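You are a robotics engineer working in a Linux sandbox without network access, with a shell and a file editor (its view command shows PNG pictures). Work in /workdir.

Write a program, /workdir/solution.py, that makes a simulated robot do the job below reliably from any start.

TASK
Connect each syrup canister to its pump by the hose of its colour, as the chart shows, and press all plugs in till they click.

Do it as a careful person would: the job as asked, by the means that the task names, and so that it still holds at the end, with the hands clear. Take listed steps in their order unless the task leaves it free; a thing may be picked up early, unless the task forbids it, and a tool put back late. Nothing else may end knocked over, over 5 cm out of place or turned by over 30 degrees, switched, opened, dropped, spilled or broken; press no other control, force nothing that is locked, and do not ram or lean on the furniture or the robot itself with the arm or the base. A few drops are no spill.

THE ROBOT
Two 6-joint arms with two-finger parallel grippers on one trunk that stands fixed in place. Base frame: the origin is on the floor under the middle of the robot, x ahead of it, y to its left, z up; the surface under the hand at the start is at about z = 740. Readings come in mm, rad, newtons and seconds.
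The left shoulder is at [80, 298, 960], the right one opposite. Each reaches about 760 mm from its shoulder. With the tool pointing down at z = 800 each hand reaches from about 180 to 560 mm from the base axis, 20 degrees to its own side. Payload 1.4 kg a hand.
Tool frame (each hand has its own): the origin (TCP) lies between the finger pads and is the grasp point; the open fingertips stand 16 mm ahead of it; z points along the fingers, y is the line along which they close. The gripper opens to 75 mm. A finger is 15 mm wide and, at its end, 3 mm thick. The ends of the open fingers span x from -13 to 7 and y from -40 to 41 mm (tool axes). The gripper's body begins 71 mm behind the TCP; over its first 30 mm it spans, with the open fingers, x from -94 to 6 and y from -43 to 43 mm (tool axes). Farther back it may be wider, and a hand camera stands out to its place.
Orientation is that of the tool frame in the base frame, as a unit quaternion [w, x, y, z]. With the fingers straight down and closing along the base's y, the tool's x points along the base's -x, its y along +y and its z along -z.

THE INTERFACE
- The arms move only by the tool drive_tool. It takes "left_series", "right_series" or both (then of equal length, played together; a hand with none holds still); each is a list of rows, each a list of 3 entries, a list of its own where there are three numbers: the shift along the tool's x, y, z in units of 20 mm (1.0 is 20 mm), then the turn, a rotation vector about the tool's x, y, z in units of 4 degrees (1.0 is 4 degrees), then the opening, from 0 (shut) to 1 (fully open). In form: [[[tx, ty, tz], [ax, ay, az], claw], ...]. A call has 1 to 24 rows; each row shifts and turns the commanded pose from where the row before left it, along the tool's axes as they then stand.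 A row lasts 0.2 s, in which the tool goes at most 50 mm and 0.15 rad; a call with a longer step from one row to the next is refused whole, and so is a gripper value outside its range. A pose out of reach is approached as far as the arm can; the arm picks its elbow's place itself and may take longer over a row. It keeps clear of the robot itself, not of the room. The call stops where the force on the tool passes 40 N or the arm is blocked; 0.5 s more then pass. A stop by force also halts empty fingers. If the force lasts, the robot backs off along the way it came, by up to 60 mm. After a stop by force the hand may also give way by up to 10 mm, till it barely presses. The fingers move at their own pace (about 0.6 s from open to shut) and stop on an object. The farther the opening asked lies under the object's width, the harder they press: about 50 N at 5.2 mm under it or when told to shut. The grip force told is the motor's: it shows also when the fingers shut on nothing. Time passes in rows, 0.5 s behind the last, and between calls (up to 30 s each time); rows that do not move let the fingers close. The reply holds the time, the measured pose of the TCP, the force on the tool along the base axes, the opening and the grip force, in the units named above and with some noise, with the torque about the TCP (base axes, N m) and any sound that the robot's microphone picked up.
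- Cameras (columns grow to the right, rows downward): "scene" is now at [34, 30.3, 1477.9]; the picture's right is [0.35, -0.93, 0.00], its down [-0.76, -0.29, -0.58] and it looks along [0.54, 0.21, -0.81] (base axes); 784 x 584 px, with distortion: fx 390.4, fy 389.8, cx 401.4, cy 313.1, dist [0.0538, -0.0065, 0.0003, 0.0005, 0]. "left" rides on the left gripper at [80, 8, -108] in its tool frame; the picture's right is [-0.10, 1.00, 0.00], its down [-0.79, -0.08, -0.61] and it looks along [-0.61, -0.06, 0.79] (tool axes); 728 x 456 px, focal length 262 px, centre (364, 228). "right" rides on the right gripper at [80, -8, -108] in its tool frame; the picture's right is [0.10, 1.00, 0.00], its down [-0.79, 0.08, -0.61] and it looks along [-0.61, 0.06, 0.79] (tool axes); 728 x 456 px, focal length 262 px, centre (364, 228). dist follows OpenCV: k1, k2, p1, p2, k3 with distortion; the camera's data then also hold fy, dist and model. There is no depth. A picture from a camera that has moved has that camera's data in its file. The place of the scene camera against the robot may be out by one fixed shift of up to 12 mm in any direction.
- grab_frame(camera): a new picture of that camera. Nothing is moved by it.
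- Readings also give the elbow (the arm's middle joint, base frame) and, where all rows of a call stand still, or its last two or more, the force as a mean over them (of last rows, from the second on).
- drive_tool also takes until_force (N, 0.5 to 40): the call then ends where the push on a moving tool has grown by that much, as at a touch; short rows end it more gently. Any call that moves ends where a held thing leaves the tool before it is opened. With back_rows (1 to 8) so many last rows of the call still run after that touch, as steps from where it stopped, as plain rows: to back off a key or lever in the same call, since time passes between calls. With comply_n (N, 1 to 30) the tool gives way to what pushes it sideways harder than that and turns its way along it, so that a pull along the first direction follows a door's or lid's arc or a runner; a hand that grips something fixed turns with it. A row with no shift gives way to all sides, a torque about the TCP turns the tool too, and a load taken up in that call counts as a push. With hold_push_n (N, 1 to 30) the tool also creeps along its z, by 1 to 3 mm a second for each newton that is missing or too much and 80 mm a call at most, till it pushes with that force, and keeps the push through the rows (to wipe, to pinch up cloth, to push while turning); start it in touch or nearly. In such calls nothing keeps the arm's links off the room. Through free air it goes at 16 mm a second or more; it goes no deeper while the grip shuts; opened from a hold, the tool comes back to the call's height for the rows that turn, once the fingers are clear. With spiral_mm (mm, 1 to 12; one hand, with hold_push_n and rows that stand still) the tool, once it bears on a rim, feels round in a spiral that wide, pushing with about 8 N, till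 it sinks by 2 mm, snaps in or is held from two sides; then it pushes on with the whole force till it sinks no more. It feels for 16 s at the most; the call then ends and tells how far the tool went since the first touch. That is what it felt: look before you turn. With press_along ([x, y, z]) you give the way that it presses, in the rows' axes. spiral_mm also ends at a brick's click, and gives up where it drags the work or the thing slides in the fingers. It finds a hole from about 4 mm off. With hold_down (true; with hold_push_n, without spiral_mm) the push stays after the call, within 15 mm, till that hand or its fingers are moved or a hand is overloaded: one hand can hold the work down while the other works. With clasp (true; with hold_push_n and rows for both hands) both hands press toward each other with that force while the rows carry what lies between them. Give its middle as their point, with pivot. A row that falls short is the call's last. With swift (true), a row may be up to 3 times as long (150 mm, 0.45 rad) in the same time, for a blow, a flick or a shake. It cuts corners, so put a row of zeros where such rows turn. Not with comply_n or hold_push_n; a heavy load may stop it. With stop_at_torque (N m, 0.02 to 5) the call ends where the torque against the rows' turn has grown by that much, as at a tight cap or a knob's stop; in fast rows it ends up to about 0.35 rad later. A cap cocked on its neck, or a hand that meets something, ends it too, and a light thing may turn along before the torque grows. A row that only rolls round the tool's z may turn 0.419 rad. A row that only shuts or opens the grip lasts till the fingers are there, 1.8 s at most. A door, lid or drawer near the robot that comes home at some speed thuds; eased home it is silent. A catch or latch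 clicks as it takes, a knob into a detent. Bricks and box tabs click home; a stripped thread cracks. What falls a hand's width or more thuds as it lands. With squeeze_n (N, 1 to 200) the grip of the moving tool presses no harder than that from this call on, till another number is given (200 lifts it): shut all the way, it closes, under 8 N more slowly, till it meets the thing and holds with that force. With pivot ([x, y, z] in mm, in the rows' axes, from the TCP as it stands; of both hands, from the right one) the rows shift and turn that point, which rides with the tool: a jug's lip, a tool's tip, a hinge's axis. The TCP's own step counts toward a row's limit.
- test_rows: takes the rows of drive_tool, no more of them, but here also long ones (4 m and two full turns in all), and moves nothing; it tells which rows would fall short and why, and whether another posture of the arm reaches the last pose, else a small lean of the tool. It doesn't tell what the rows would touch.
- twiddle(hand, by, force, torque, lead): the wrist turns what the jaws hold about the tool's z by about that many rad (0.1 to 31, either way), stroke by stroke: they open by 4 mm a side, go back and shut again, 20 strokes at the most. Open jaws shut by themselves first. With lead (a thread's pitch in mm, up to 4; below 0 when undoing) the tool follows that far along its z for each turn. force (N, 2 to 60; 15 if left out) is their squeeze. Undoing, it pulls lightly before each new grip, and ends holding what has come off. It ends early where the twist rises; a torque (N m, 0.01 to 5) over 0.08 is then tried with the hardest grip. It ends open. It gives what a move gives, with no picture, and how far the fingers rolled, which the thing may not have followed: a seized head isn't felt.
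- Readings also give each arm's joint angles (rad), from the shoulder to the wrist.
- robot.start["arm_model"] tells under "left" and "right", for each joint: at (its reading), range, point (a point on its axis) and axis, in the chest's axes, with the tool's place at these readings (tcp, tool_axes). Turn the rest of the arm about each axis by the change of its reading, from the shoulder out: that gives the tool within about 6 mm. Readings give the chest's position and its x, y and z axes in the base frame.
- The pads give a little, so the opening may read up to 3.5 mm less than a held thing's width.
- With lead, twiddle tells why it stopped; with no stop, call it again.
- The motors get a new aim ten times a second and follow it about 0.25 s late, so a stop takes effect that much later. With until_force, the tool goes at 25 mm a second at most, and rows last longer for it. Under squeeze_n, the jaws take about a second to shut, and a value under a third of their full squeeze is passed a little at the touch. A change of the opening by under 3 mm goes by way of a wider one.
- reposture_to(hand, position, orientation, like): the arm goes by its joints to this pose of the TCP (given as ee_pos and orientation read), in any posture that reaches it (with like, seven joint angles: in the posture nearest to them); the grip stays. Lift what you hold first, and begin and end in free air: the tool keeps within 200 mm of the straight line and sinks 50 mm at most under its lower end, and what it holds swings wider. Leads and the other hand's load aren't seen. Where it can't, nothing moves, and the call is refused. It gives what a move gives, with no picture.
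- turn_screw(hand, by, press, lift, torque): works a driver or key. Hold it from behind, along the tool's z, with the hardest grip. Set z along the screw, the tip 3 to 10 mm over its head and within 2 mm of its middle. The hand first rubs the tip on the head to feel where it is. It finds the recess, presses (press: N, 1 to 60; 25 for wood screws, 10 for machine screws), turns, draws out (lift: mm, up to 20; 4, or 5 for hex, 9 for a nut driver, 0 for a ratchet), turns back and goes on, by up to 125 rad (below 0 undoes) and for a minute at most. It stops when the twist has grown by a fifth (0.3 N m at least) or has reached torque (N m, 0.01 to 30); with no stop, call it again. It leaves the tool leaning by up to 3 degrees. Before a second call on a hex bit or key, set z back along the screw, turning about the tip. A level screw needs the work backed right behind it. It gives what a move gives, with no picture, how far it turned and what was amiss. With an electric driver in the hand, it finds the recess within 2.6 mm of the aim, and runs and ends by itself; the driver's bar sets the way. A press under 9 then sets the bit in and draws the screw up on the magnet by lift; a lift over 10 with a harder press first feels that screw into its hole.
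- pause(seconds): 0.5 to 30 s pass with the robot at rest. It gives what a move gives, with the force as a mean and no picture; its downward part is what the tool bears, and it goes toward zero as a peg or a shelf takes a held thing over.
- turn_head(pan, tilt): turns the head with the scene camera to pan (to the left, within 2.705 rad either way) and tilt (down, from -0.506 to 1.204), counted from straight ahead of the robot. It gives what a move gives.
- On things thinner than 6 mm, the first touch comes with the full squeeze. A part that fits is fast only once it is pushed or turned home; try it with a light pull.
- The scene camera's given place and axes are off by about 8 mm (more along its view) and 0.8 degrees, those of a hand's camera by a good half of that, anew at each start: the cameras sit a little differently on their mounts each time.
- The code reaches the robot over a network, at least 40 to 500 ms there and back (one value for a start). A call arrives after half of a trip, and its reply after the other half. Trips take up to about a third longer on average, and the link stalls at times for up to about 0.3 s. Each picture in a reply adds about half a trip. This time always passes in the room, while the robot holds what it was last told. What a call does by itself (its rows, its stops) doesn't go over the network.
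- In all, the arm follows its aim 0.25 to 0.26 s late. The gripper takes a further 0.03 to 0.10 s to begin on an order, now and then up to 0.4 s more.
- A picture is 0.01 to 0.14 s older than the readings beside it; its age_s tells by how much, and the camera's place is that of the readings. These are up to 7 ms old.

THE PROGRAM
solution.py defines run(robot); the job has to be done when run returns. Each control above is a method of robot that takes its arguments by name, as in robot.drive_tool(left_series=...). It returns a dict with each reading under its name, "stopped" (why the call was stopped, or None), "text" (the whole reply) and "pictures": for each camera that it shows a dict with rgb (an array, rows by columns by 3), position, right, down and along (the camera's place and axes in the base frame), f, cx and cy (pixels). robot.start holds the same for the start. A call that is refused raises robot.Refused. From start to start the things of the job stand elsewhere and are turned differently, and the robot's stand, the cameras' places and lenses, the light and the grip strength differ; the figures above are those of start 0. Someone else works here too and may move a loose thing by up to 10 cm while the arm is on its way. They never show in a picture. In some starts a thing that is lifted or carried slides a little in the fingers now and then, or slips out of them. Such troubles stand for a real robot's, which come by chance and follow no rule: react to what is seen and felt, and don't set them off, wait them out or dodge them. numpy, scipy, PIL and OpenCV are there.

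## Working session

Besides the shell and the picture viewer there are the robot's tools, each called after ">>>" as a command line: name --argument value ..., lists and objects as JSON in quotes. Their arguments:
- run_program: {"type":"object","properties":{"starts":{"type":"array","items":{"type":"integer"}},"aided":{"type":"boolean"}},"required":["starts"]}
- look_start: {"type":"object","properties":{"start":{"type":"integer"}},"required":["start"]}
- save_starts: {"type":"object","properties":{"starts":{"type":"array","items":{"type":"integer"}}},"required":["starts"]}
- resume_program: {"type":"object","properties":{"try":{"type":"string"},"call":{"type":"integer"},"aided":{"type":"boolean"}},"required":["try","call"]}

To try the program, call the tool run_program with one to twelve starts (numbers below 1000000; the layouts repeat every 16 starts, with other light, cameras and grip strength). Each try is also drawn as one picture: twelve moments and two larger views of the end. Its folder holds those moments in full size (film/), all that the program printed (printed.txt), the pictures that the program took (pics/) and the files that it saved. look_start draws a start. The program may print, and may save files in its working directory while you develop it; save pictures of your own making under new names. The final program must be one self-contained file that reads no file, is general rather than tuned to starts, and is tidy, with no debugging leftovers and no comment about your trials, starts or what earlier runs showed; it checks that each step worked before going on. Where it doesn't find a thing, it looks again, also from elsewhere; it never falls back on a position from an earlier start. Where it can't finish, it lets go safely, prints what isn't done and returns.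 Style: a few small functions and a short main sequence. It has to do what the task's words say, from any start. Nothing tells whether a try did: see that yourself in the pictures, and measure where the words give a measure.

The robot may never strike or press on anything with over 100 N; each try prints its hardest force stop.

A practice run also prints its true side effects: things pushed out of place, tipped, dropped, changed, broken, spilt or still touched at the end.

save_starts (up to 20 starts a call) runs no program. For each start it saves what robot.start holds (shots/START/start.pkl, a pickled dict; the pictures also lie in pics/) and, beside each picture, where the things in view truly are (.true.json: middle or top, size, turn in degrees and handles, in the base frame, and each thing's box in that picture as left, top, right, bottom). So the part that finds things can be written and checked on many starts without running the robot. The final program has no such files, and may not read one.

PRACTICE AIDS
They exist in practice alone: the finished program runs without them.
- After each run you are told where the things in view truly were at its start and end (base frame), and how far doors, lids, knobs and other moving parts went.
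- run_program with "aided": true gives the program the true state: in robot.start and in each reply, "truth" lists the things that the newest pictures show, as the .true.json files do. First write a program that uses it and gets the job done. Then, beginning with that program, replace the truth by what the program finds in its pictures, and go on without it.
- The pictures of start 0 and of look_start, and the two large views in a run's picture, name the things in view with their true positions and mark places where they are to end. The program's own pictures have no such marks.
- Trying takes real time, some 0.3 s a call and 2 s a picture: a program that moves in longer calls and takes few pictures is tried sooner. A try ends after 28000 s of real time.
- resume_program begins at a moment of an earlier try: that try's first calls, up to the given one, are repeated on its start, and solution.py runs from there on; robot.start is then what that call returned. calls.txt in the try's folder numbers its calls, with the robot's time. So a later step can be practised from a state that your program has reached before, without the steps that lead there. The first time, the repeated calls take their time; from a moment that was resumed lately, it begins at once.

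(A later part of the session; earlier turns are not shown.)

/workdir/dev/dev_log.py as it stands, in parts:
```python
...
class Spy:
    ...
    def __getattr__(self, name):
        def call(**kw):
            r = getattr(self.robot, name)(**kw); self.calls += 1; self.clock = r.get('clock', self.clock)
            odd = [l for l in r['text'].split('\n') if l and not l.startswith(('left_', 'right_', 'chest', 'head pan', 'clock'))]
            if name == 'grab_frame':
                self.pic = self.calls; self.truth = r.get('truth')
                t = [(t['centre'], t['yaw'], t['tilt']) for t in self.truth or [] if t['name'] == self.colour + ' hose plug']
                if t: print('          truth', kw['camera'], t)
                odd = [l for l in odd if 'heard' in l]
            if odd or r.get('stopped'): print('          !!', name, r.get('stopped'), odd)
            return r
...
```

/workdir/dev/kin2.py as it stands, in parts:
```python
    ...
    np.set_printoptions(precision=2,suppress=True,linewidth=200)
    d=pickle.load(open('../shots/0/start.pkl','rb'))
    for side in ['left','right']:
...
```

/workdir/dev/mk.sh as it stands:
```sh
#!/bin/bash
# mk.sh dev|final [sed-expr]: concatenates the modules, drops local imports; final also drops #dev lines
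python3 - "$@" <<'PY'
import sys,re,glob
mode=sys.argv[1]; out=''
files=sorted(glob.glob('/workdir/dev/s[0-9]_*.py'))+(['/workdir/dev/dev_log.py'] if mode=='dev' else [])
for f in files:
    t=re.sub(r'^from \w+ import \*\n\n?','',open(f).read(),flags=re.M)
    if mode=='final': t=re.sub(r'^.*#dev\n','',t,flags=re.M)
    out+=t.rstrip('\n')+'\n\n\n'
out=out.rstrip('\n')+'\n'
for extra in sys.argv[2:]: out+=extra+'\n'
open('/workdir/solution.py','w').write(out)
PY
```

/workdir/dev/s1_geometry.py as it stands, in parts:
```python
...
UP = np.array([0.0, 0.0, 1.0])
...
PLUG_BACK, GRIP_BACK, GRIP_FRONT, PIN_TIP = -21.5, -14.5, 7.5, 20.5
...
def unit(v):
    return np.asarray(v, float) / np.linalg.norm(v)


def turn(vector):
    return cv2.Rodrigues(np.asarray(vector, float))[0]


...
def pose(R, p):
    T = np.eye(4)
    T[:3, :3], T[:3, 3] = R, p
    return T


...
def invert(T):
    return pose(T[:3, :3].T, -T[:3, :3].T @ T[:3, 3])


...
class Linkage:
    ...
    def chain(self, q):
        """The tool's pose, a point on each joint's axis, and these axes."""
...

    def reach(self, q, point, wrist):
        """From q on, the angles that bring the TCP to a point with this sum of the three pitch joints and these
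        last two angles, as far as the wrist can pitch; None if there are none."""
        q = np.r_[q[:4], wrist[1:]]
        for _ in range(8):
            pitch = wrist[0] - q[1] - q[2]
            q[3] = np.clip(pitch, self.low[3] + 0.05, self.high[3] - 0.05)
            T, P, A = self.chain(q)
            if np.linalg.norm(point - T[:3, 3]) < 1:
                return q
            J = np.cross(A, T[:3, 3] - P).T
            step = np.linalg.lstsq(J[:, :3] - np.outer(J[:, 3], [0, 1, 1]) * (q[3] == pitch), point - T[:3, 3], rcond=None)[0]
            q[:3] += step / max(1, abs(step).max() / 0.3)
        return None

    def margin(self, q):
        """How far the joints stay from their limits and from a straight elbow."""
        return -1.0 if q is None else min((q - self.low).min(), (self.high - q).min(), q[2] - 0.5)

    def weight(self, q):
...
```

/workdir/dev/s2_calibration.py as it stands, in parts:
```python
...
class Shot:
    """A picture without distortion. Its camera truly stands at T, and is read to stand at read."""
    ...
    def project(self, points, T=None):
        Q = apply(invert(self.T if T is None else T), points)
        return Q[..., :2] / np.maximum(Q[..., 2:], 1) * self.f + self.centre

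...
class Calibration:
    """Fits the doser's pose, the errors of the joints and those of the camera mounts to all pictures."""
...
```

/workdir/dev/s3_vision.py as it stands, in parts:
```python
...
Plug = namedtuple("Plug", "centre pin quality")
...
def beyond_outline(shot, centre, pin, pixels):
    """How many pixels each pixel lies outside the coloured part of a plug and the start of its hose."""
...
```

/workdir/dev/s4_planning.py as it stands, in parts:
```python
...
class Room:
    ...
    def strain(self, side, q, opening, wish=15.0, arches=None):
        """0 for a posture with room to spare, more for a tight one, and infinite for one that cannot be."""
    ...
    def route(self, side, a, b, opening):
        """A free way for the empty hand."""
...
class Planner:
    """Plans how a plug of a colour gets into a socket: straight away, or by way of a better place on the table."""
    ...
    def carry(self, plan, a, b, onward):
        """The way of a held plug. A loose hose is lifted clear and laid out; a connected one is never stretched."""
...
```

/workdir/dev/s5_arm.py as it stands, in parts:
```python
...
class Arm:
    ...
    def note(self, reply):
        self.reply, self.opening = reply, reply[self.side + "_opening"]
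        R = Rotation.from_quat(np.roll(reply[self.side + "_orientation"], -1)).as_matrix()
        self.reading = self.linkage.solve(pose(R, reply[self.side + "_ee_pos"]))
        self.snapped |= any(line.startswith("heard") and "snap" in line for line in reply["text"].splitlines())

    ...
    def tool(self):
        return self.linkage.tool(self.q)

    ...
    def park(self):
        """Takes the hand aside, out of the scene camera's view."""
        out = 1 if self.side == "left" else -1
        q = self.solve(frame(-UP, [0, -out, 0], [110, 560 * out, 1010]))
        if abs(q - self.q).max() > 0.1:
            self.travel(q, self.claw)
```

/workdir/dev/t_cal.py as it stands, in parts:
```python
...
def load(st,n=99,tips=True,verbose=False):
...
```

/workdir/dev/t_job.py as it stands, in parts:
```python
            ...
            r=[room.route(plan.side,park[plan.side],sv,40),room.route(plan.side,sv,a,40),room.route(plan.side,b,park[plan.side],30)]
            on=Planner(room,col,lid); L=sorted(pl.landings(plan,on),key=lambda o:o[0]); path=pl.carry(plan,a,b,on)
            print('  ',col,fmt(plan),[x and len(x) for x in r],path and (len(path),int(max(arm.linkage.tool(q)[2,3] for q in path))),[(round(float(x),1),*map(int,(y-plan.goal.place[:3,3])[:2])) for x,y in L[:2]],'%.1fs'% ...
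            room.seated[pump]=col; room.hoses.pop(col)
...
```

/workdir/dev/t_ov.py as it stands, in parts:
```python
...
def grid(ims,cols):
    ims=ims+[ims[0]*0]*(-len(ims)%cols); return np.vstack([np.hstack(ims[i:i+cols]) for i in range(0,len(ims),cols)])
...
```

```bash
cd /workdir/dev; cat > t_dbg.py <<'E'
import s4_planning as P
src=open('t_job.py').read()
src=src.replace("            on=Planner(","""            if r[2] is None: dbg(room,lambda:room.route(plan.side,b,park[plan.side],30)); print(b)
            if pl.carry(plan,a,b,Planner(room,col,lid)) is None: print(col,a,b); dbg(room,lambda:pl.carry(plan,a,b,Planner(room,col,lid)))
            on=Planner(""").replace("            print('  ',col,fmt","            if 0: print('  ',col,fmt")
def dbg(room,f):
    orig=room.rated
    def rated(side,path,opening,cost=0):
        if path is None: print('   unreachable')
        else:
            bad=[q for q in path[1:-1] if room.strain(side,q,opening)==np.inf]
            if bad: print('   bad',len(bad),bad[0],room.linkage[side].tool(bad[0])[:3,3],round(room.linkage[side].margin(bad[0]),2))
        return orig(side,path,opening,cost)
    room.rated=rated; f(); room.rated=orig
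exec(src)
E
python3 t_dbg.py 4 5 9 11 | cut -c1-170 | uniq -c
```

```text
      1 4 left 120 31 0.4s 0 False 0.09s
      1 4 right 120 62 0.6s 0 False 0.07s
      1 B left True 4.5 12
      1 B left False 8.4 12
      1 orange [0.87 1.28 0.71 1.02 0.95 1.4 ] [-0.44 -0.06  2.65 -0.28  1.02 -0.44]
      3    bad 6 [0.88 1.2  0.49 1.32 0.95 1.4 ] [ 296.42 -194.95  902.93] -0.01
      2    bad 4 [0.89 1.18 0.54 1.29 0.95 1.4 ] [ 294.58 -195.    899.01] 0.04
      1    bad 6 [0.88 1.2  0.49 1.32 0.95 1.4 ] [ 296.42 -194.95  902.93] -0.01
      1    bad 4 [0.89 1.18 0.54 1.29 0.95 1.4 ] [ 294.58 -195.    899.01] 0.04
      2    bad 2 [0.9  1.18 0.45 1.38 0.95 1.4 ] [ 286.68 -195.03  922.47] -0.05
      1    bad 4 [0.89 1.18 0.54 1.29 0.95 1.4 ] [ 294.58 -195.    899.01] 0.04
      5    bad 6 [0.88 1.2  0.49 1.32 0.95 1.4 ] [ 296.42 -194.95  902.93] -0.01
      1    bad 2 [0.9  1.18 0.45 1.38 0.95 1.4 ] [ 286.68 -195.03  922.47] -0.05
      1    bad 6 [0.88 1.2  0.49 1.32 0.95 1.4 ] [ 296.42 -194.95  902.93] -0.01
      1    bad 7 [0.88 1.2  0.49 1.32 0.95 1.4 ] [ 296.42 -194.95  902.93] -0.01
      1    bad 2 [0.9  1.18 0.45 1.38 0.95 1.4 ] [ 286.68 -195.03  922.47] -0.05
      2    bad 4 [0.89 1.18 0.54 1.29 0.95 1.4 ] [ 294.58 -195.    899.01] 0.04
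      1    bad 5 [0.89 1.18 0.54 1.29 0.95 1.4 ] [ 294.58 -195.    899.01] 0.04
      2    bad 4 [0.89 1.18 0.54 1.29 0.95 1.4 ] [ 294.58 -195.    899.01] 0.04
      1    bad 6 [0.88 1.2  0.49 1.32 0.95 1.4 ] [ 296.42 -194.95  902.93] -0.01
      1    bad 4 [0.89 1.18 0.54 1.29 0.95 1.4 ] [ 294.58 -195.    899.01] 0.04
      1    bad 6 [0.89 1.18 0.54 1.29 0.95 1.4 ] [ 294.58 -195.    899.01] 0.04
      1    bad 6 [0.88 1.2  0.49 1.32 0.95 1.4 ] [ 296.42 -194.95  902.93] -0.01
      1    bad 2 [0.9  1.18 0.45 1.38 0.95 1.4 ] [ 286.68 -195.03  922.47] -0.05
      1    bad 4 [0.9  1.18 0.45 1.38 0.95 1.4 ] [ 286.68 -195.03  922.47] -0.05
      1    bad 5 [0.9  1.18 0.45 1.38 0.95 1.4 ] [ 286.68 -195.03  922.47] -0.05
      2    bad 2 [0.9  1.18 0.45 1.38 0.95 1.4 ] [ 286.68 -195.03  922.47] -0.05
      1    bad 4 [0.89 1.18 0.54 1.29 0.95 1.4 ] [ 294.58 -195.    899.01] 0.04
      1    bad 2 [0.9  1.18 0.45 1.38 0.95 1.4 ] [ 286.68 -195.03  922.47] -0.05
      1    bad 6 [0.9  1.18 0.45 1.38 0.95 1.4 ] [ 286.68 -195.03  922.47] -0.05
      1    bad 6 [0.89 1.18 0.54 1.29 0.95 1.4 ] [ 294.58 -195.    899.01] 0.04
      1    bad 2 [0.9  1.18 0.45 1.38 0.95 1.4 ] [ 286.68 -195.03  922.47] -0.05
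      1    bad 10 [0.9  1.18 0.45 1.38 0.95 1.4 ] [ 286.68 -195.03  922.47] -0.05
      1 B left True 0.7 14
      1 B left True 1.0 14
      1 B left True 4.9 18
      1 5 left 120 40 0.7s 0 False 0.09s
      1 5 right 120 54 0.7s 0 False 0.08s
      1 B left True 4.5 13
      1 B left False 10.1 8
      1    bad 6 [1.03 0.98 0.9  0.89 2.39 0.99] [423.94 117.87 878.86] 0.4
      1    bad 9 [0.97 0.78 1.21 0.81 2.33 0.93] [418.58  62.85 886.54] 0.71
      1    bad 9 [0.91 0.72 1.29 0.8  2.3  0.9 ] [426.89  30.09 889.56] 0.73
      4    unreachable
      1 [1.26 1.06 0.84 0.84 2.47 1.07]
      1 B left True 0.7 13
      1 B right True 0.7 13
      1 B left False 8.3 8
      1 B right True 4.0 14
      1 9 left 120 34 0.8s 0 False 0.10s
      1 9 right 120 61 0.7s 0 False 0.08s
      1 B left True 4.5 13
      1 B left False 9.1 7
      1 B left True 1.0 14
      1 B right True 0.8 13
      1 B left False 8.2 8
      1    bad 4 [1.02 0.99 0.88 1.19 2.44 1.34] [408.52  73.31 877.71] 0.35
      1    bad 2 [0.59 0.81 1.04 1.22 2.23 1.06] [ 480.45 -105.97  900.53] 0.32
      1    bad 2 [0.59 0.81 1.05 1.22 2.24 1.06] [ 480.45 -105.97  900.53] 0.32
      2    bad 2 [1.25 1.11 0.48 1.46 2.53 1.46] [329.2  155.21 927.83] -0.02
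      2    bad 6 [1.25 1.1  0.5  1.44 2.53 1.46] [329.22 155.25 925.91] -0.0
      1 [1.25 1.07 0.82 1.16 2.53 1.46]
      1 B right True 6.3 15
      1 11 left 120 36 0.5s 0 False 0.08s
      1 11 right 120 65 0.6s 0 False 0.07s
      1 B left True 4.5 12
      1 B left False 8.4 13
      1 orange [0.31 0.41 2.07 0.38 1.61 0.14] [ 1.1   0.91  1.19  0.8   1.45 -0.46]
      5    unreachable
      1    bad 6 [ 1.06  0.78  0.52  1.49  1.53 -0.17] [ 287.54  108.92 1030.29] 0.02
      1    unreachable
      1    bad 4 [ 1.1   0.95  0.37  1.49  1.51 -0.23] [283.77 142.08 990.24] -0.13
      1    bad 3 [ 1.1   1.    0.44  1.45  1.51 -0.26] [283.8  142.48 950.26] -0.06
      2 
      1 B left False 7.6 16
      1 B left True 4.9 18
```

```bash
cd /workdir/dev; python3 - <<'E'
s=open('s1_geometry.py').read()
a=s.index("    def reach(self"); b=s.index("    def margin(self")
s=s[:a]+'''    def reach(self, q, point, wrist):
        """From q on, the angles that bring the TCP to a point with this sum of the three pitch joints and these last
        two angles, or None. The wrist pitches only as far as it can, and a point that is too far is drawn in."""
        q = np.r_[q[:4], wrist[1:]]
        for _ in range(20):
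            pitch = wrist[0] - q[1] - q[2]
            q[3] = np.clip(pitch, self.low[3] + 0.05, self.high[3] - 0.05)
            T, P, A = self.chain(q)
            if q[2] < 0.62:
                point = point - 10 * unit((point - self.base) * [1, 1, 0])
            elif np.linalg.norm(point - T[:3, 3]) < 1:
                return q
            J = np.cross(A, T[:3, 3] - P).T
            step = np.linalg.lstsq(J[:, :3] - np.outer(J[:, 3], [0, 1, 1]) * (q[3] == pitch), point - T[:3, 3], rcond=None)[0]
            q[:3] += step / max(1, abs(step).max() / 0.3)
            q[2] = max(q[2], 0.6)
        return None

'''+s[b:]
open('s1_geometry.py','w').write(s)
E
python3 t_job.py 0 1 2 3 4 5 6 7 8 9 10 11 12 13 14 15 > /tmp/o.txt; grep -c . /tmp/o.txt; grep -n "None\|none\|True 0.0" /tmp/o.txt; ./mk.sh dev; python3 -c "import sys; sys.path.insert(0,'/workdir'); import solution"
```

```text
126
```

>>> run_program --starts '[8]' --aided true

```text
start 8: the program crashed; ended at 17 s after 8 calls; force stops 0; side effects: none; picture: runs/010_start8/film.png
truly, at the start (base frame, mm): yellow hose middle [425.0, 362.0, 743.0]; yellow hose plug middle [280.0, 338.0, 746.0], turned -96.0 degrees; yellow hose plug middle [563.0, 308.0, 746.0], turned -96.0 degrees; orange hose middle [393.0, -410.0, 743.0]; orange hose plug middle [245.0, -412.0, 746.0], turned -74.0 degrees; orange hose plug middle [519.0, -334.0, 746.0], turned -74.0 degrees; green hose middle [525.0, -246.0, 745.0]; green hose plug middle [395.0, -179.0, 747.0], turned -101.0 degrees; green hose plug middle [671.0, -233.0, 746.0], turned -101.0 degrees; red hose middle [450.0, 472.0, 743.0]; red hose plug middle [304.0, 447.0, 746.0], turned -96.0 degrees; red hose plug middle [588.0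, 419.0, 746.0], turned -96.0 degrees; blue hose middle [358.0, 263.0, 743.0]; blue hose plug middle [224.0, 202.0, 746.0], turned -81.0 degrees; blue hose plug middle [505.0, 248.0, 746.0], turned -81.0 degrees; purple hose middle [401.0, -185.0, 743.0]
truly, at the end (base frame, mm): yellow hose middle [425.0, 362.0, 743.0]; yellow hose plug middle [563.0, 308.0, 746.0], turned -96.0 degrees; orange hose middle [393.0, -410.0, 743.0]; orange hose plug middle [245.0, -412.0, 746.0], turned -74.0 degrees; orange hose plug middle [519.0, -334.0, 746.0], turned -74.0 degrees; green hose middle [525.0, -246.0, 745.0]; green hose plug middle [395.0, -179.0, 747.0], turned -101.0 degrees; green hose plug middle [671.0, -233.0, 746.0], turned -101.0 degrees; red hose middle [450.0, 472.0, 743.0]; red hose plug middle [304.0, 447.0, 746.0], turned -96.0 degrees; red hose plug middle [588.0, 419.0, 746.0], turned -96.0 degrees; blue hose middle [358.0, 263.0, 743.0]; blue hose plug middle [224.0, 202.0, 746.0], turned -81.0 degrees; blue hose plug middle [505.0, 248.0, 746.0], turned -81.0 degrees; purple hose middle [401.0, -185.0, 743.0]; purple hose plug middle [287.0, -91.0, 746.0], turned -114.0 degrees
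          !! drive_tool None ["left joints allow a turn about the tool's z of: [2.618, -1.571]"]
          !! drive_tool None ["right joints allow a turn about the tool's z of: [1.571, -2.618]"]
          !! drive_tool None ["left joints allow a turn about the tool's z of: [2.269, -1.92]"]
          !! drive_tool None ["right joints allow a turn about the tool's z of: [1.92, -2.269]"]
          !! drive_tool None ["left joints allow a turn about the tool's z of: [3.491, -0.524]"]
          !! drive_tool None ["left joints allow a turn about the tool's z of: [3.491, -0.524]"]
Traceback (most recent call last):
  File "solution.py", line 1278, in run
    job.get_bearings()
    ~~~~~~~~~~~~~~~~^^
  File "solution.py", line 1214, in get_bearings
    calibrate(arm)
    ~~~~~~~~~^^^^^
  File "solution.py", line 1047, in calibrate
    shots.append(arm.look())
                 ~~~~~~~~^^
  File "solution.py", line 985, in look
    self.note(self.robot.grab_frame(camera=self.side))
    ~~~~~~~~~^^^^^^^^^^^^^^^^^^^^^^^^^^^^^^^^^^^^^^^^^
  File "solution.py", line 895, in note
    self.reply, self.opening = reply, reply[self.side + "_opening"]
                                      ~~~~~^^^^^^^^^^^^^^^^^^^^^^^^
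KeyError: 'left_opening'
```

```bash
cd /workdir/dev; python3 - <<'E'
s=open('s5_arm.py').read()
s=s.replace('''        self.note(self.robot.grab_frame(camera=self.side))
        shot = Shot(self.side, self.reply["pictures"][self.side], self.play)
''','''        shot = Shot(self.side, self.robot.grab_frame(camera=self.side)["pictures"][self.side], self.play)
''')
open('s5_arm.py','w').write(s)
s=open('dev_log.py').read()
s=s.replace("'head pan', 'clock'))]","'head pan', 'clock', 'left joints', 'right joints'))]")
open('dev_log.py','w').write(s)
E
./mk.sh dev; wc -l s?_*.py
```

```text
  168 s1_geometry.py
  247 s2_calibration.py
  191 s3_vision.py
  271 s4_planning.py
  117 s5_arm.py
  287 s6_job.py
 1281 total
```

>>> run_program --starts '[8]' --aided true

```text
start 8: the program ran to its end; ended at 173 s after 105 calls; force stops 0; side effects: none; picture: runs/011_start8/film.png
truly, at the start (base frame, mm): yellow hose middle [425.0, 362.0, 743.0]; yellow hose plug middle [280.0, 338.0, 746.0], turned -96.0 degrees; yellow hose plug middle [563.0, 308.0, 746.0], turned -96.0 degrees; orange hose middle [393.0, -410.0, 743.0]; orange hose plug middle [245.0, -412.0, 746.0], turned -74.0 degrees; orange hose plug middle [519.0, -334.0, 746.0], turned -74.0 degrees; green hose middle [525.0, -246.0, 745.0]; green hose plug middle [395.0, -179.0, 747.0], turned -101.0 degrees; green hose plug middle [671.0, -233.0, 746.0], turned -101.0 degrees; red hose middle [450.0, 472.0, 743.0]; red hose plug middle [304.0, 447.0, 746.0], turned -96.0 degrees; red hose plug middle [588.0, 419.0, 746.0], turned -96.0 degrees; blue hose middle [358.0, 263.0, 743.0]; blue hose plug middle [224.0, 202.0, 746.0], turned -81.0 degrees; blue hose plug middle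 [505.0, 248.0, 746.0], turned -81.0 degrees; purple hose middle [401.0, -185.0, 743.0]
truly, at the end (base frame, mm): yellow hose middle [425.0, 362.0, 743.0]; yellow hose plug middle [280.0, 338.0, 746.0], turned -96.0 degrees; yellow hose plug middle [563.0, 308.0, 746.0], turned -96.0 degrees; orange hose middle [393.0, -410.0, 743.0]; orange hose plug middle [245.0, -412.0, 746.0], turned -74.0 degrees; orange hose plug middle [519.0, -334.0, 746.0], turned -74.0 degrees; green hose middle [419.0, -182.0, 806.0]; green hose plug middle [405.0, -64.0, 808.0], turned -66.0 degrees; green hose plug middle [434.0, -333.0, 755.0], turned 135.0 degrees; red hose middle [474.0, 179.0, 837.0]; red hose plug middle [406.0, 104.0, 808.0], turned -67.0 degrees; blue hose middle [358.0, 263.0, 743.0]; blue hose plug middle [224.0, 202.0, 746.0], turned -81.0 degrees; blue hose plug middle [505.0, 248.0, 746.0], turned -81.0 degrees; purple hose middle [401.0, -185.0, 743.0]; purple hose plug middle [287.0, -91.0, 746.0], turned -114.0 degrees
didate Plug([584.  420.1 741.1] yaw -6 dip -0 q 0.88) Plan(STAGE left a-75 cost 5.4 g 0.0 open 22 roll 0 s 0.0 goal [245. 261.] dir -90)
  125 c71 p71 candidate Plug([305.2 446.6 741.2] yaw 174 dip 0 q 0.83) Plan(direct left a55 cost 0.4 g 0.4 open 22 roll -0 s 0.0 goal [407. 106.] dir 0)
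          truth left [([304.0, 447.0, 746.0], -96.0, 90), ([588.0, 419.0, 746.0], -96.0, 90)]
  134 c73 p73 side view [Plug([302.2 450.5 741.2] yaw 174 dip 1 q 0.88)]
  134 c73 p73 revised Plan(direct left a55 cost 0.4 g 0.4 open 22 roll 0 s 0.0 goal [407. 106.] dir 0)
          truth left [([304.0, 447.0, 746.0], -96.0, 90), ([588.0, 419.0, 746.0], -96.0, 90)]
  136 c75 p75 top view Plug([303.4 448.2 742.6] yaw 174 dip 6 q 0.85)
  136 c75 p75 revised Plan(direct left a55 cost 0.0 g 0.0 open 22 roll 0 s 0.0 goal [407. 106.] dir 0)
  140 c78 p75 down [-1.17 -0.27 -1.26]
  141 c79 p75 shut 11.8 [-0.97 -0.76 -1.56]
          truth left [([304.0, 446.0, 788.0], -96.0, 90), ([588.0, 420.0, 747.0], -94.0, 88)]
  142 c81 p81 lifted
          truth left [([400.0, 106.0, 855.0], -68.0, 6), ([581.0, 173.0, 760.0], -46.0, 23)]
  148 c83 p83 hover [2 1 3 0] [ 0.   -0.11  0.7 ]
  152 c86 p83 probe (0, 0) [ 0.31 -0.22 -4.87]
  153 c87 p83 press 6 [-3.11 -2.64  3.48] [-5.7, -0.2, 13.0] False
  155 c89 p83 probe (3.5, 0) [ 3.81 -0.55 -4.45]
  157 c90 p83 press 6 [ 5.91 -1.31  7.25] [-1.1, 1.2, 4.5] False
  158 c91 p83 press 9 [ 4.84 -0.82 12.52] [-4.2, 1.2, 14.4] False
  159 c92 p83 press 11 [ 5.06 -1.27 13.  ] [-6.0, -0.6, 15.1] False
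  160 c93 p83 press 13 [ 4.98 -1.5  14.92] [-4.7, -0.1, 13.6] False
          !! drive_tool None ['heard: snap']
  161 c94 p83 press 16 [ 5.13 -1.69 16.83] [-9.1, -0.3, 15.4] True
  165 c97 p83 SEATED red 1
          truth scene [([406.0, 104.0, 808.0], -67.0, 2)]
  169 c99 p99 survey
no red plug is seen within reach
          truth scene [([406.0, 104.0, 808.0], -67.0, 2)]
  169 c100 p100 survey
no red plug is seen within reach
          truth scene [([406.0, 104.0, 808.0], -67.0, 2)]
  169 c101 p101 survey
no red plug is seen within reach
          truth scene [([406.0, 104.0, 808.0], -67.0, 2)]
  169 c102 p102 survey
no red plug is seen within reach
          truth scene [([406.0, 104.0, 808.0], -67.0, 2)]
  169 c103 p103 survey
no red plug is seen within reach
          truth scene [([406.0, 104.0, 808.0], -67.0, 2)]
  169 c104 p104 survey
no red plug is seen within reach
          truth scene [([406.0, 104.0, 808.0], -67.0, 2)]
  169 c105 p105 survey
```

```bash
cd /workdir; cat runs/011_start8/printed.txt | cut -c1-230 | head -90; ls runs/011_start8/pics | grep png | tr '\n' ' '
```

```text
   17 c8 p8 view left [0.9  0.8  1.08 0.89 1.76 1.4 ] 12
   21 c10 p10 view left [ 0.15 -0.1   2.29  0.28  0.91 -1.09] 4
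   25 c12 p12 view left [1.04 0.33 2.15 0.06 2.5  0.69] 7
   28 c14 p14 view left [0.22 0.38 1.79 0.96 1.59 0.5 ] 9
   32 c16 p16 view left [ 0.2  -0.64  2.56  0.45  0.8  -0.89] 6
   35 c18 p18 view left [ 0.73  0.19  1.79  1.12  1.56 -1.01] 8
   38 c20 p20 view left [-0.29  0.29  1.59  1.18  0.69 -1.15] 6
   49 c23 p23 view right [0.54 0.29 1.87 0.4  1.59 0.57] 0
   51 c25 p25 view right [0.45 0.44 1.66 1.05 1.43 0.82] 16
   56 c27 p27 view right [-0.02 -0.06  2.36  0.38  0.66 -1.22] 5
   60 c29 p29 view right [ 1.06  0.38  2.16 -0.21  2.34  0.75] 6
   63 c31 p31 view right [0.8  0.82 0.85 1.16 1.98 1.66] 8
   66 c33 p33 view right [ 0.16 -0.42  2.41  0.19  1.66 -0.32] 9
   70 c35 p35 view right [ 0.74  0.05  2.02  0.96  1.54 -0.76] 12
   73 c37 p37 view right [ 0.36 -0.73  2.63  0.26  0.97 -0.62] 7
   79 c38 p37 calibrated [407.19  21.87 794.58   0.01]
          truth scene [([395.0, -179.0, 747.0], -101.0, 85), ([671.0, -233.0, 746.0], -101.0, 90)]
   79 c39 p39 survey
   79 c39 p39 candidate Plug([ 401.5 -177.6  741.2] yaw 163 dip 1 q 0.84) Plan(direct right a60 cost 1.9 g 1.4 open 30 roll 0 s 0.0 goal [408. -62.] dir 0)
          truth right [([395.0, -179.0, 747.0], -101.0, 85), ([671.0, -233.0, 746.0], -101.0, 90)]
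   83 c41 p41 side view [Plug([ 398.6 -178.   741.3] yaw 165 dip 2 q 0.85)]
   83 c41 p41 revised Plan(direct right a60 cost 1.9 g 1.4 open 26 roll -13 s 0.0 goal [408. -62.] dir 0)
          truth right [([395.0, -179.0, 747.0], -101.0, 85), ([671.0, -233.0, 746.0], -101.0, 90)]
   85 c43 p43 top view Plug([ 398.2 -177.5  741.1] yaw 166 dip 0 q 0.86)
   85 c43 p43 revised Plan(direct right a60 cost 2.1 g 1.6 open 30 roll -0 s 0.0 goal [408. -62.] dir 0)
   88 c45 p43 down [-0.11  0.57 -0.41]
   89 c46 p43 shut 11.9 [ 0.24  0.26 -0.72]
          truth right [([392.0, -178.0, 787.0], -124.0, 87), ([653.0, -240.0, 747.0], -96.0, 86)]
   90 c48 p48 lifted
          truth right [([403.0, -64.0, 849.0], -66.0, 3), ([429.0, -313.0, 758.0], 136.0, 33)]
   97 c51 p51 hover [5 4 3 2 1] [ 0.08  0.04 -0.04]
  100 c53 p51 probe (0, 0) [ 0.13  0.45 -4.5 ]
  101 c54 p51 press 6 [0.24 1.44 7.6 ] [-3.6, -1.8, 10.7] False
          !! drive_tool None ['heard: snap']
  102 c55 p51 press 9 [ 0.15  1.97 12.63] [-2.6, 1.4, 12.7] True
  106 c58 p51 SEATED green 4
          truth scene [([405.0, -64.0, 808.0], -66.0, 1), ([434.0, -333.0, 755.0], 135.0, 47)]
  111 c60 p60 survey
  111 c60 p60 candidate Plug([ 443.  -335.   741.1] yaw -127 dip -0 q 0.74) Plan(direct right a55 cost 0.8 g 0.8 open 26 roll 0 s 0.0 goal [498.  51.] dir 0)
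          truth right [([405.0, -64.0, 808.0], -66.0, 1), ([434.0, -333.0, 755.0], 135.0, 47)]
  117 c62 p62 side view [Plug([ 441.6 -335.5  741.2] yaw -117 dip -0 q 0.80)]
  117 c62 p62 revised Plan(direct right a55 cost 0.5 g 0.5 open 22 roll 0 s 0.0 goal [498.  51.] dir 0)
          truth right [([405.0, -64.0, 808.0], -66.0, 1), ([434.0, -333.0, 755.0], 135.0, 47)]
  119 c64 p64 top view Plug([ 438.  -333.1  748.7] yaw -116 dip 0 q 0.14)
no green plug lies where one was expected
          truth scene [([405.0, -64.0, 808.0], -66.0, 1), ([434.0, -333.0, 755.0], 135.0, 47)]
  125 c66 p66 survey
  125 c66 p66 candidate None None
no green plug is seen within reach
          truth scene [([405.0, -64.0, 808.0], -66.0, 1), ([434.0, -333.0, 755.0], 135.0, 47)]
  125 c67 p67 survey
  125 c67 p67 candidate None None
no green plug is seen within reach
          truth scene [([405.0, -64.0, 808.0], -66.0, 1), ([434.0, -333.0, 755.0], 135.0, 47)]
  125 c68 p68 survey
  125 c68 p68 candidate None None
no green plug is seen within reach
          truth scene [([405.0, -64.0, 808.0], -66.0, 1), ([434.0, -333.0, 755.0], 135.0, 47)]
  125 c69 p69 survey
  125 c69 p69 candidate None None
no green plug is seen within reach
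          truth scene [([405.0, -64.0, 808.0], -66.0, 1), ([434.0, -333.0, 755.0], 135.0, 47)]
  125 c70 p70 survey
  125 c70 p70 candidate None None
no green plug is seen within reach
          truth scene [([304.0, 447.0, 746.0], -96.0, 90), ([588.0, 419.0, 746.0], -96.0, 90)]
  125 c71 p71 survey
  125 c71 p71 candidate Plug([584.  420.1 741.1] yaw -6 dip -0 q 0.88) Plan(STAGE left a-75 cost 5.4 g 0.0 open 22 roll 0 s 0.0 goal [245. 261.] dir -90)
  125 c71 p71 candidate Plug([305.2 446.6 741.2] yaw 174 dip 0 q 0.83) Plan(direct left a55 cost 0.4 g 0.4 open 22 roll -0 s 0.0 goal [407. 106.] dir 0)
          truth left [([304.0, 447.0, 746.0], -96.0, 90), ([588.0, 419.0, 746.0], -96.0, 90)]
  134 c73 p73 side view [Plug([302.2 450.5 741.2] yaw 174 dip 1 q 0.88)]
  134 c73 p73 revised Plan(direct left a55 cost 0.4 g 0.4 open 22 roll 0 s 0.0 goal [407. 106.] dir 0)
          truth left [([304.0, 447.0, 746.0], -96.0, 90), ([588.0, 419.0, 746.0], -96.0, 90)]
  136 c75 p75 top view Plug([303.4 448.2 742.6] yaw 174 dip 6 q 0.85)
  136 c75 p75 revised Plan(direct left a55 cost 0.0 g 0.0 open 22 roll 0 s 0.0 goal [407. 106.] dir 0)
  140 c78 p75 down [-1.17 -0.27 -1.26]
  141 c79 p75 shut 11.8 [-0.97 -0.76 -1.56]
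          truth left [([304.0, 446.0, 788.0], -96.0, 90), ([588.0, 420.0, 747.0], -94.0, 88)]
  142 c81 p81 lifted
          truth left [([400.0, 106.0, 855.0], -68.0, 6), ([581.0, 173.0, 760.0], -46.0, 23)]
  148 c83 p83 hover [2 1 3 0] [ 0.   -0.11  0.7 ]
  152 c86 p83 probe (0, 0) [ 0.31 -0.22 -4.87]
  153 c87 p83 press 6 [-3.11 -2.64  3.48] [-5.7, -0.2, 13.0] False
  155 c89 p83 probe (3.5, 0) [ 3.81 -0.55 -4.45]
  157 c90 p83 press 6 [ 5.91 -1.31  7.25] [-1.1, 1.2, 4.5] False
  158 c91 p83 press 9 [ 4.84 -0.82 12.52] [-4.2, 1.2, 14.4] False
  159 c92 p83 press 11 [ 5.06 -1.27 13.  ] [-6.0, -0.6, 15.1] False
  160 c93 p83 press 13 [ 4.98 -1.5  14.92] [-4.7, -0.1, 13.6] False
          !! drive_tool None ['heard: snap']
  161 c94 p83 press 16 [ 5.13 -1.69 16.83] [-9.1, -0.3, 15.4] True
000_left.png 000_right.png 000_scene.png 006_scene.png 010_left.png 013_left.png 015_left.png 018_left.png 020_left.png 023_left.png 025_left.png 030_right.png 032_right.png 035_right.png 037_right.png 040_right.png 042_right.png 045_right.png 047_right.png 050_scene.png 052_right.png 055_right.png 061_right.png 065_right.png 076_scene.png 078_right.png 081_right.png 084_scene.png 085_scene.png 086_scene.png 087_scene.png 088_scene.png 089_scene.png 091_left.png 094_left.png 100_left.png 103_left.png 121_scene.png 122_scene.png 123_scene.png 124_scene.png 125_scene.png 126_scene.png 127_scene.png 
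```

View /workdir/runs/011_start8/film.png

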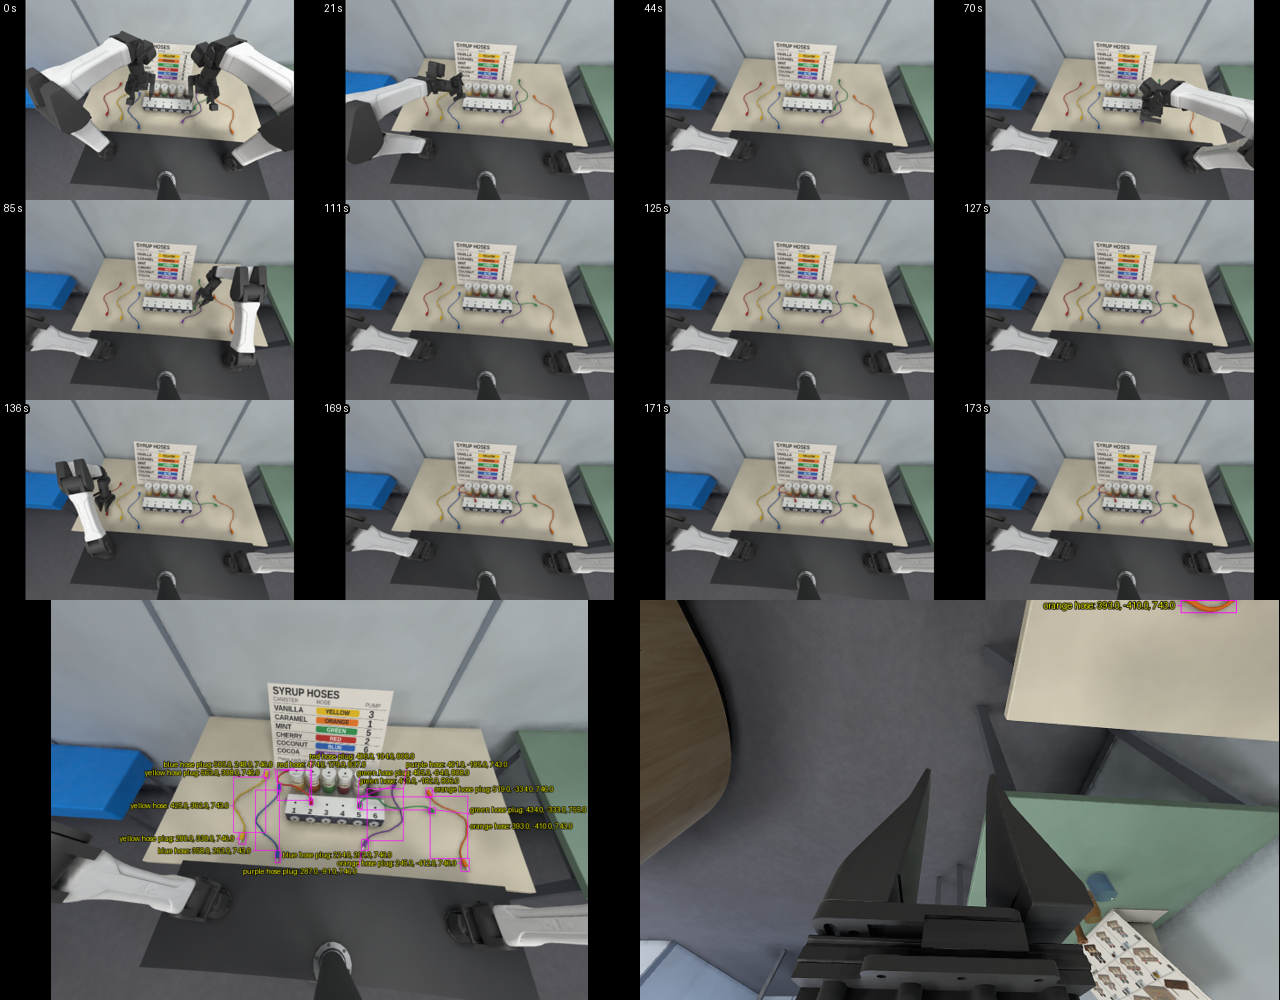

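```bash
cd /workdir/runs/011_start8; sed -n 1,70p calls.txt | cut -c1-110 | tail -32; cat > /workdir/dev/m.py <<'E'
import sys,cv2,numpy as np,glob
d=sys.argv[1]; cols=int(sys.argv[2]); ims=[]
for n in sys.argv[3:]:
    f=glob.glob(f'{d}/pics/{int(n):03d}_*.png')[0]; im=cv2.imread(f)
    if 'scene' in f: im=cv2.resize(im[190:418,210:574],(728,456),interpolation=cv2.INTER_CUBIC)
    cv2.putText(im,n,(5,20),0,.7,(255,0,255),2); ims.append(im)
ims+= [ims[0]*0]*(-len(ims)%cols)
m=np.vstack([np.hstack(ims[i:i+cols]) for i in range(0,len(ims),cols)])
if cols>2: m=cv2.resize(m,None,fx=2.2/cols,fy=2.2/cols,interpolation=cv2.INTER_AREA)
cv2.imwrite('/tmp/m.png',m)
E
python3 /workdir/dev/m.py . 2 65 76 78 81 103 121
```

```text
39 79.0 s grab_frame
40 82.8 s drive_tool
41 82.9 s grab_frame
42 84.8 s drive_tool
43 84.9 s grab_frame
44 86.7 s drive_tool
45 87.8 s drive_tool
46 88.9 s drive_tool
47 90.3 s drive_tool
48 90.4 s grab_frame
49 96.4 s drive_tool
50 97.3 s drive_tool
51 97.4 s grab_frame
52 98.7 s drive_tool
53 99.5 s drive_tool
54 101.0 s drive_tool
55 102.0 s drive_tool
56 103.3 s drive_tool
57 104.4 s drive_tool
58 106.3 s drive_tool
59 111.0 s drive_tool
60 111.1 s grab_frame
61 116.9 s drive_tool
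62 117.1 s grab_frame
63 118.9 s drive_tool
64 119.0 s grab_frame
65 124.9 s drive_tool
66 125.1 s grab_frame
67 125.8 s grab_frame
68 126.5 s grab_frame
69 127.2 s grab_frame
70 127.8 s grab_frame
```

View /tmp/m.png

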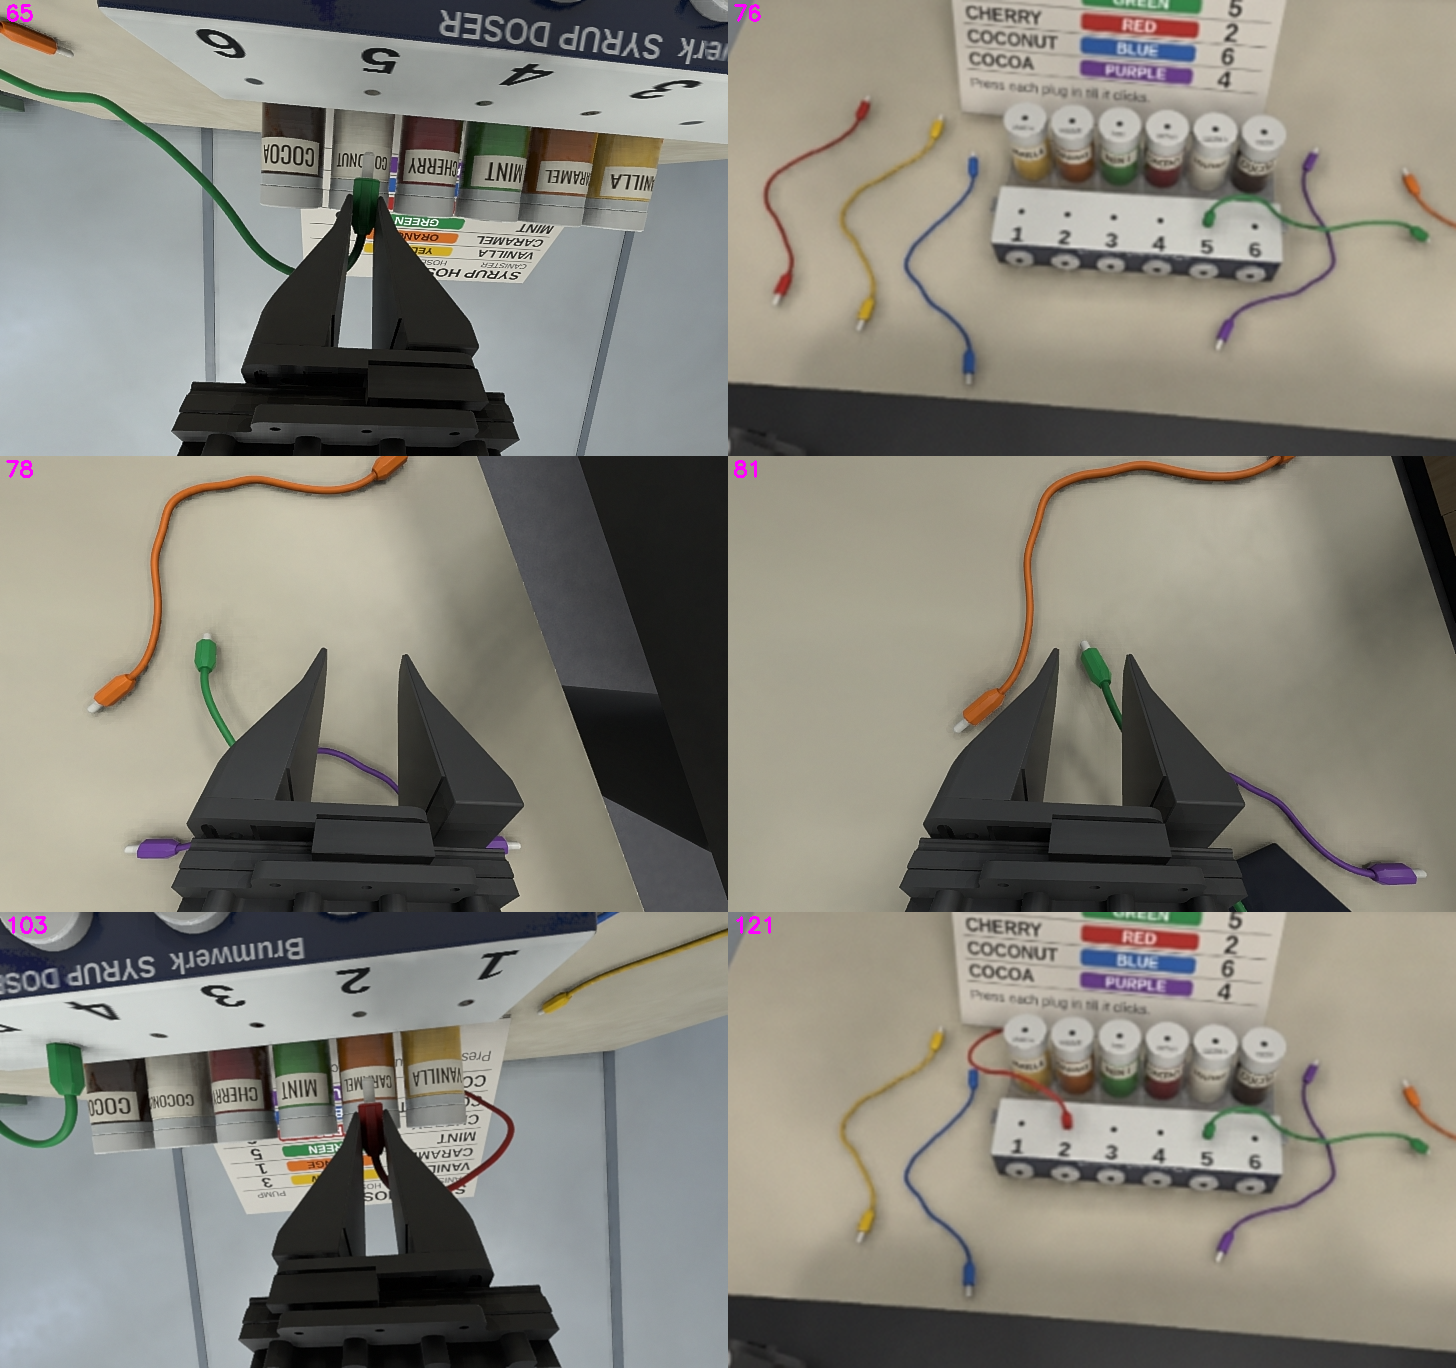

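```bash
cd /workdir/dev; cat > t_notes.py <<'E'
from t_ov import *
from s6_job import *
import os
def notes(run):
    N=pickle.load(open(f'../runs/{run}/notes.pkl','rb'))
    calls=[l.split() for l in open(f'../runs/{run}/calls.txt')]
    grabs=[int(c[0]) for c in calls if len(c)>3 and c[3]=='grab_frame']
    files=[f for f in sorted(glob.glob(f'../runs/{run}/pics/*.png'),key=lambda f:int(os.path.basename(f).split('_')[0])) if not os.path.basename(f).startswith('000')]
    m=dict(zip(grabs,files))
    for n in N: n['file']=m.get(n['pic'])
    return N
def shot_of(n):
    j=json.load(open(n['file'][:-4]+'.json')); j=j.get('camera',j) if isinstance(j.get('camera'),dict) else j
    j['rgb']=cv2.imread(n['file'])[...,::-1]; s=Shot(n['camera'],j,n['play']); s.T=n['T']; return s
def doser_of(N):
    n=[n for n in N if 'cal' in n][0]; return pose(turn(n['cal'][3]*UP),n['cal'][:3]),n['outline']
if __name__=='__main__':
    N=notes(sys.argv[1]); D,out=doser_of(N); print(open(N[-1]['file'][:-4]+'.json').read())
    TD=np.array(eval(sys.argv[2]))
    for n in N:
        if 'held' in n:
            P=invert(D)@n['tool']@n['held']; t=[(np.array(t['centre'])-TD,t['yaw'],t['tilt']) for t in n['truth'] if t['name']==n['colour']+' hose plug']
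            print(n['tag'],n['file'][-14:],P[:3,3],P[:3,2],min(t,key=lambda t:np.linalg.norm(t[0]-P[:3,3])))
E
python3 t_notes.py 011_start8 "[405.5,20,800.5]"
```

```text
{"position": [27.2, 6.6, 1466.2], "right": [0.0894, -0.996, 0.0], "down": [-0.887, -0.0796, -0.4549], "along": [0.4531, 0.0406, -0.8905], "f": 320.6, "cx": 401.4, "cy": 313.1, "fy": 320.1, "dist": [0.0538, -0.0065, 0.0003, 0.0005, 0], "model": "radial", "age_s": 0.109}
lifted /061_right.png [ -11.62 -199.92  -13.75] [-0.82  0.57 -0.  ] (array([ -13.5, -198. ,  -13.5]), -124.0, 87)
hover /065_right.png [  0.08 -83.97  51.39] [-0.    0.01 -1.  ] (array([ -2.5, -84. ,  48.5]), -66.0, 3)
lifted s/100_left.png [-101.16  426.15  -11.83] [-0.99  0.11 -0.09] (array([-101.5,  426. ,  -12.5]), -96.0, 90)
hover s/103_left.png [-0.12 86.88 54.06] [ 0. -0. -1.] (array([-5.5, 86. , 54.5]), -68.0, 6)
```

```bash
cd /workdir/dev; cat > t_held.py <<'E'
from t_notes import *
ims=[]
for run in sys.argv[1:]:
  N=notes(run)
  for n in N:
    if 'held' in n:
        s=shot_of(n); P=n['tool']@n['held']
        if n['tag']=='hover':
            c=Calibration(pickle.load(open('../shots/0/start.pkl','rb')))
        p=Plug(P[:3,3],P[:3,2],1); sc=s.f/((p.centre-s.T[:3,3])@s.T[:3,2]); c=s.project(p.centre); size=300; k=size/(2*30*sc)
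        g=(np.mgrid[:size,:size][::-1].transpose(1,2,0)-size/2)/k+c
        im=cv2.remap(np.ascontiguousarray(s.rgb[...,::-1]),g.astype(np.float32),None,cv2.INTER_CUBIC)
        im=(255*(im/255.)**.7).astype(np.uint8)
        m=(beyond_outline(s,p.centre,p.pin,g.reshape(-1,2)).reshape(size,size)<0).astype(np.uint8)
        cv2.drawContours(im,cv2.findContours(m,cv2.RETR_LIST,cv2.CHAIN_APPROX_NONE)[0],-1,(255,0,255),1)
        cv2.circle(im,tuple(((s.project(p.centre+PIN_TIP*p.pin)-c)*k+size/2).astype(int)),2,(0,0,255),-1)
        cv2.putText(im,run[4:]+' '+n['tag']+str(n['pic']),(3,14),0,.5,(255,0,255),1); ims.append(im)
cv2.imwrite('/tmp/m.png',grid(ims,min(5,len(ims))))
E
python3 t_held.py 011_start8
```

```text
(no output)
```

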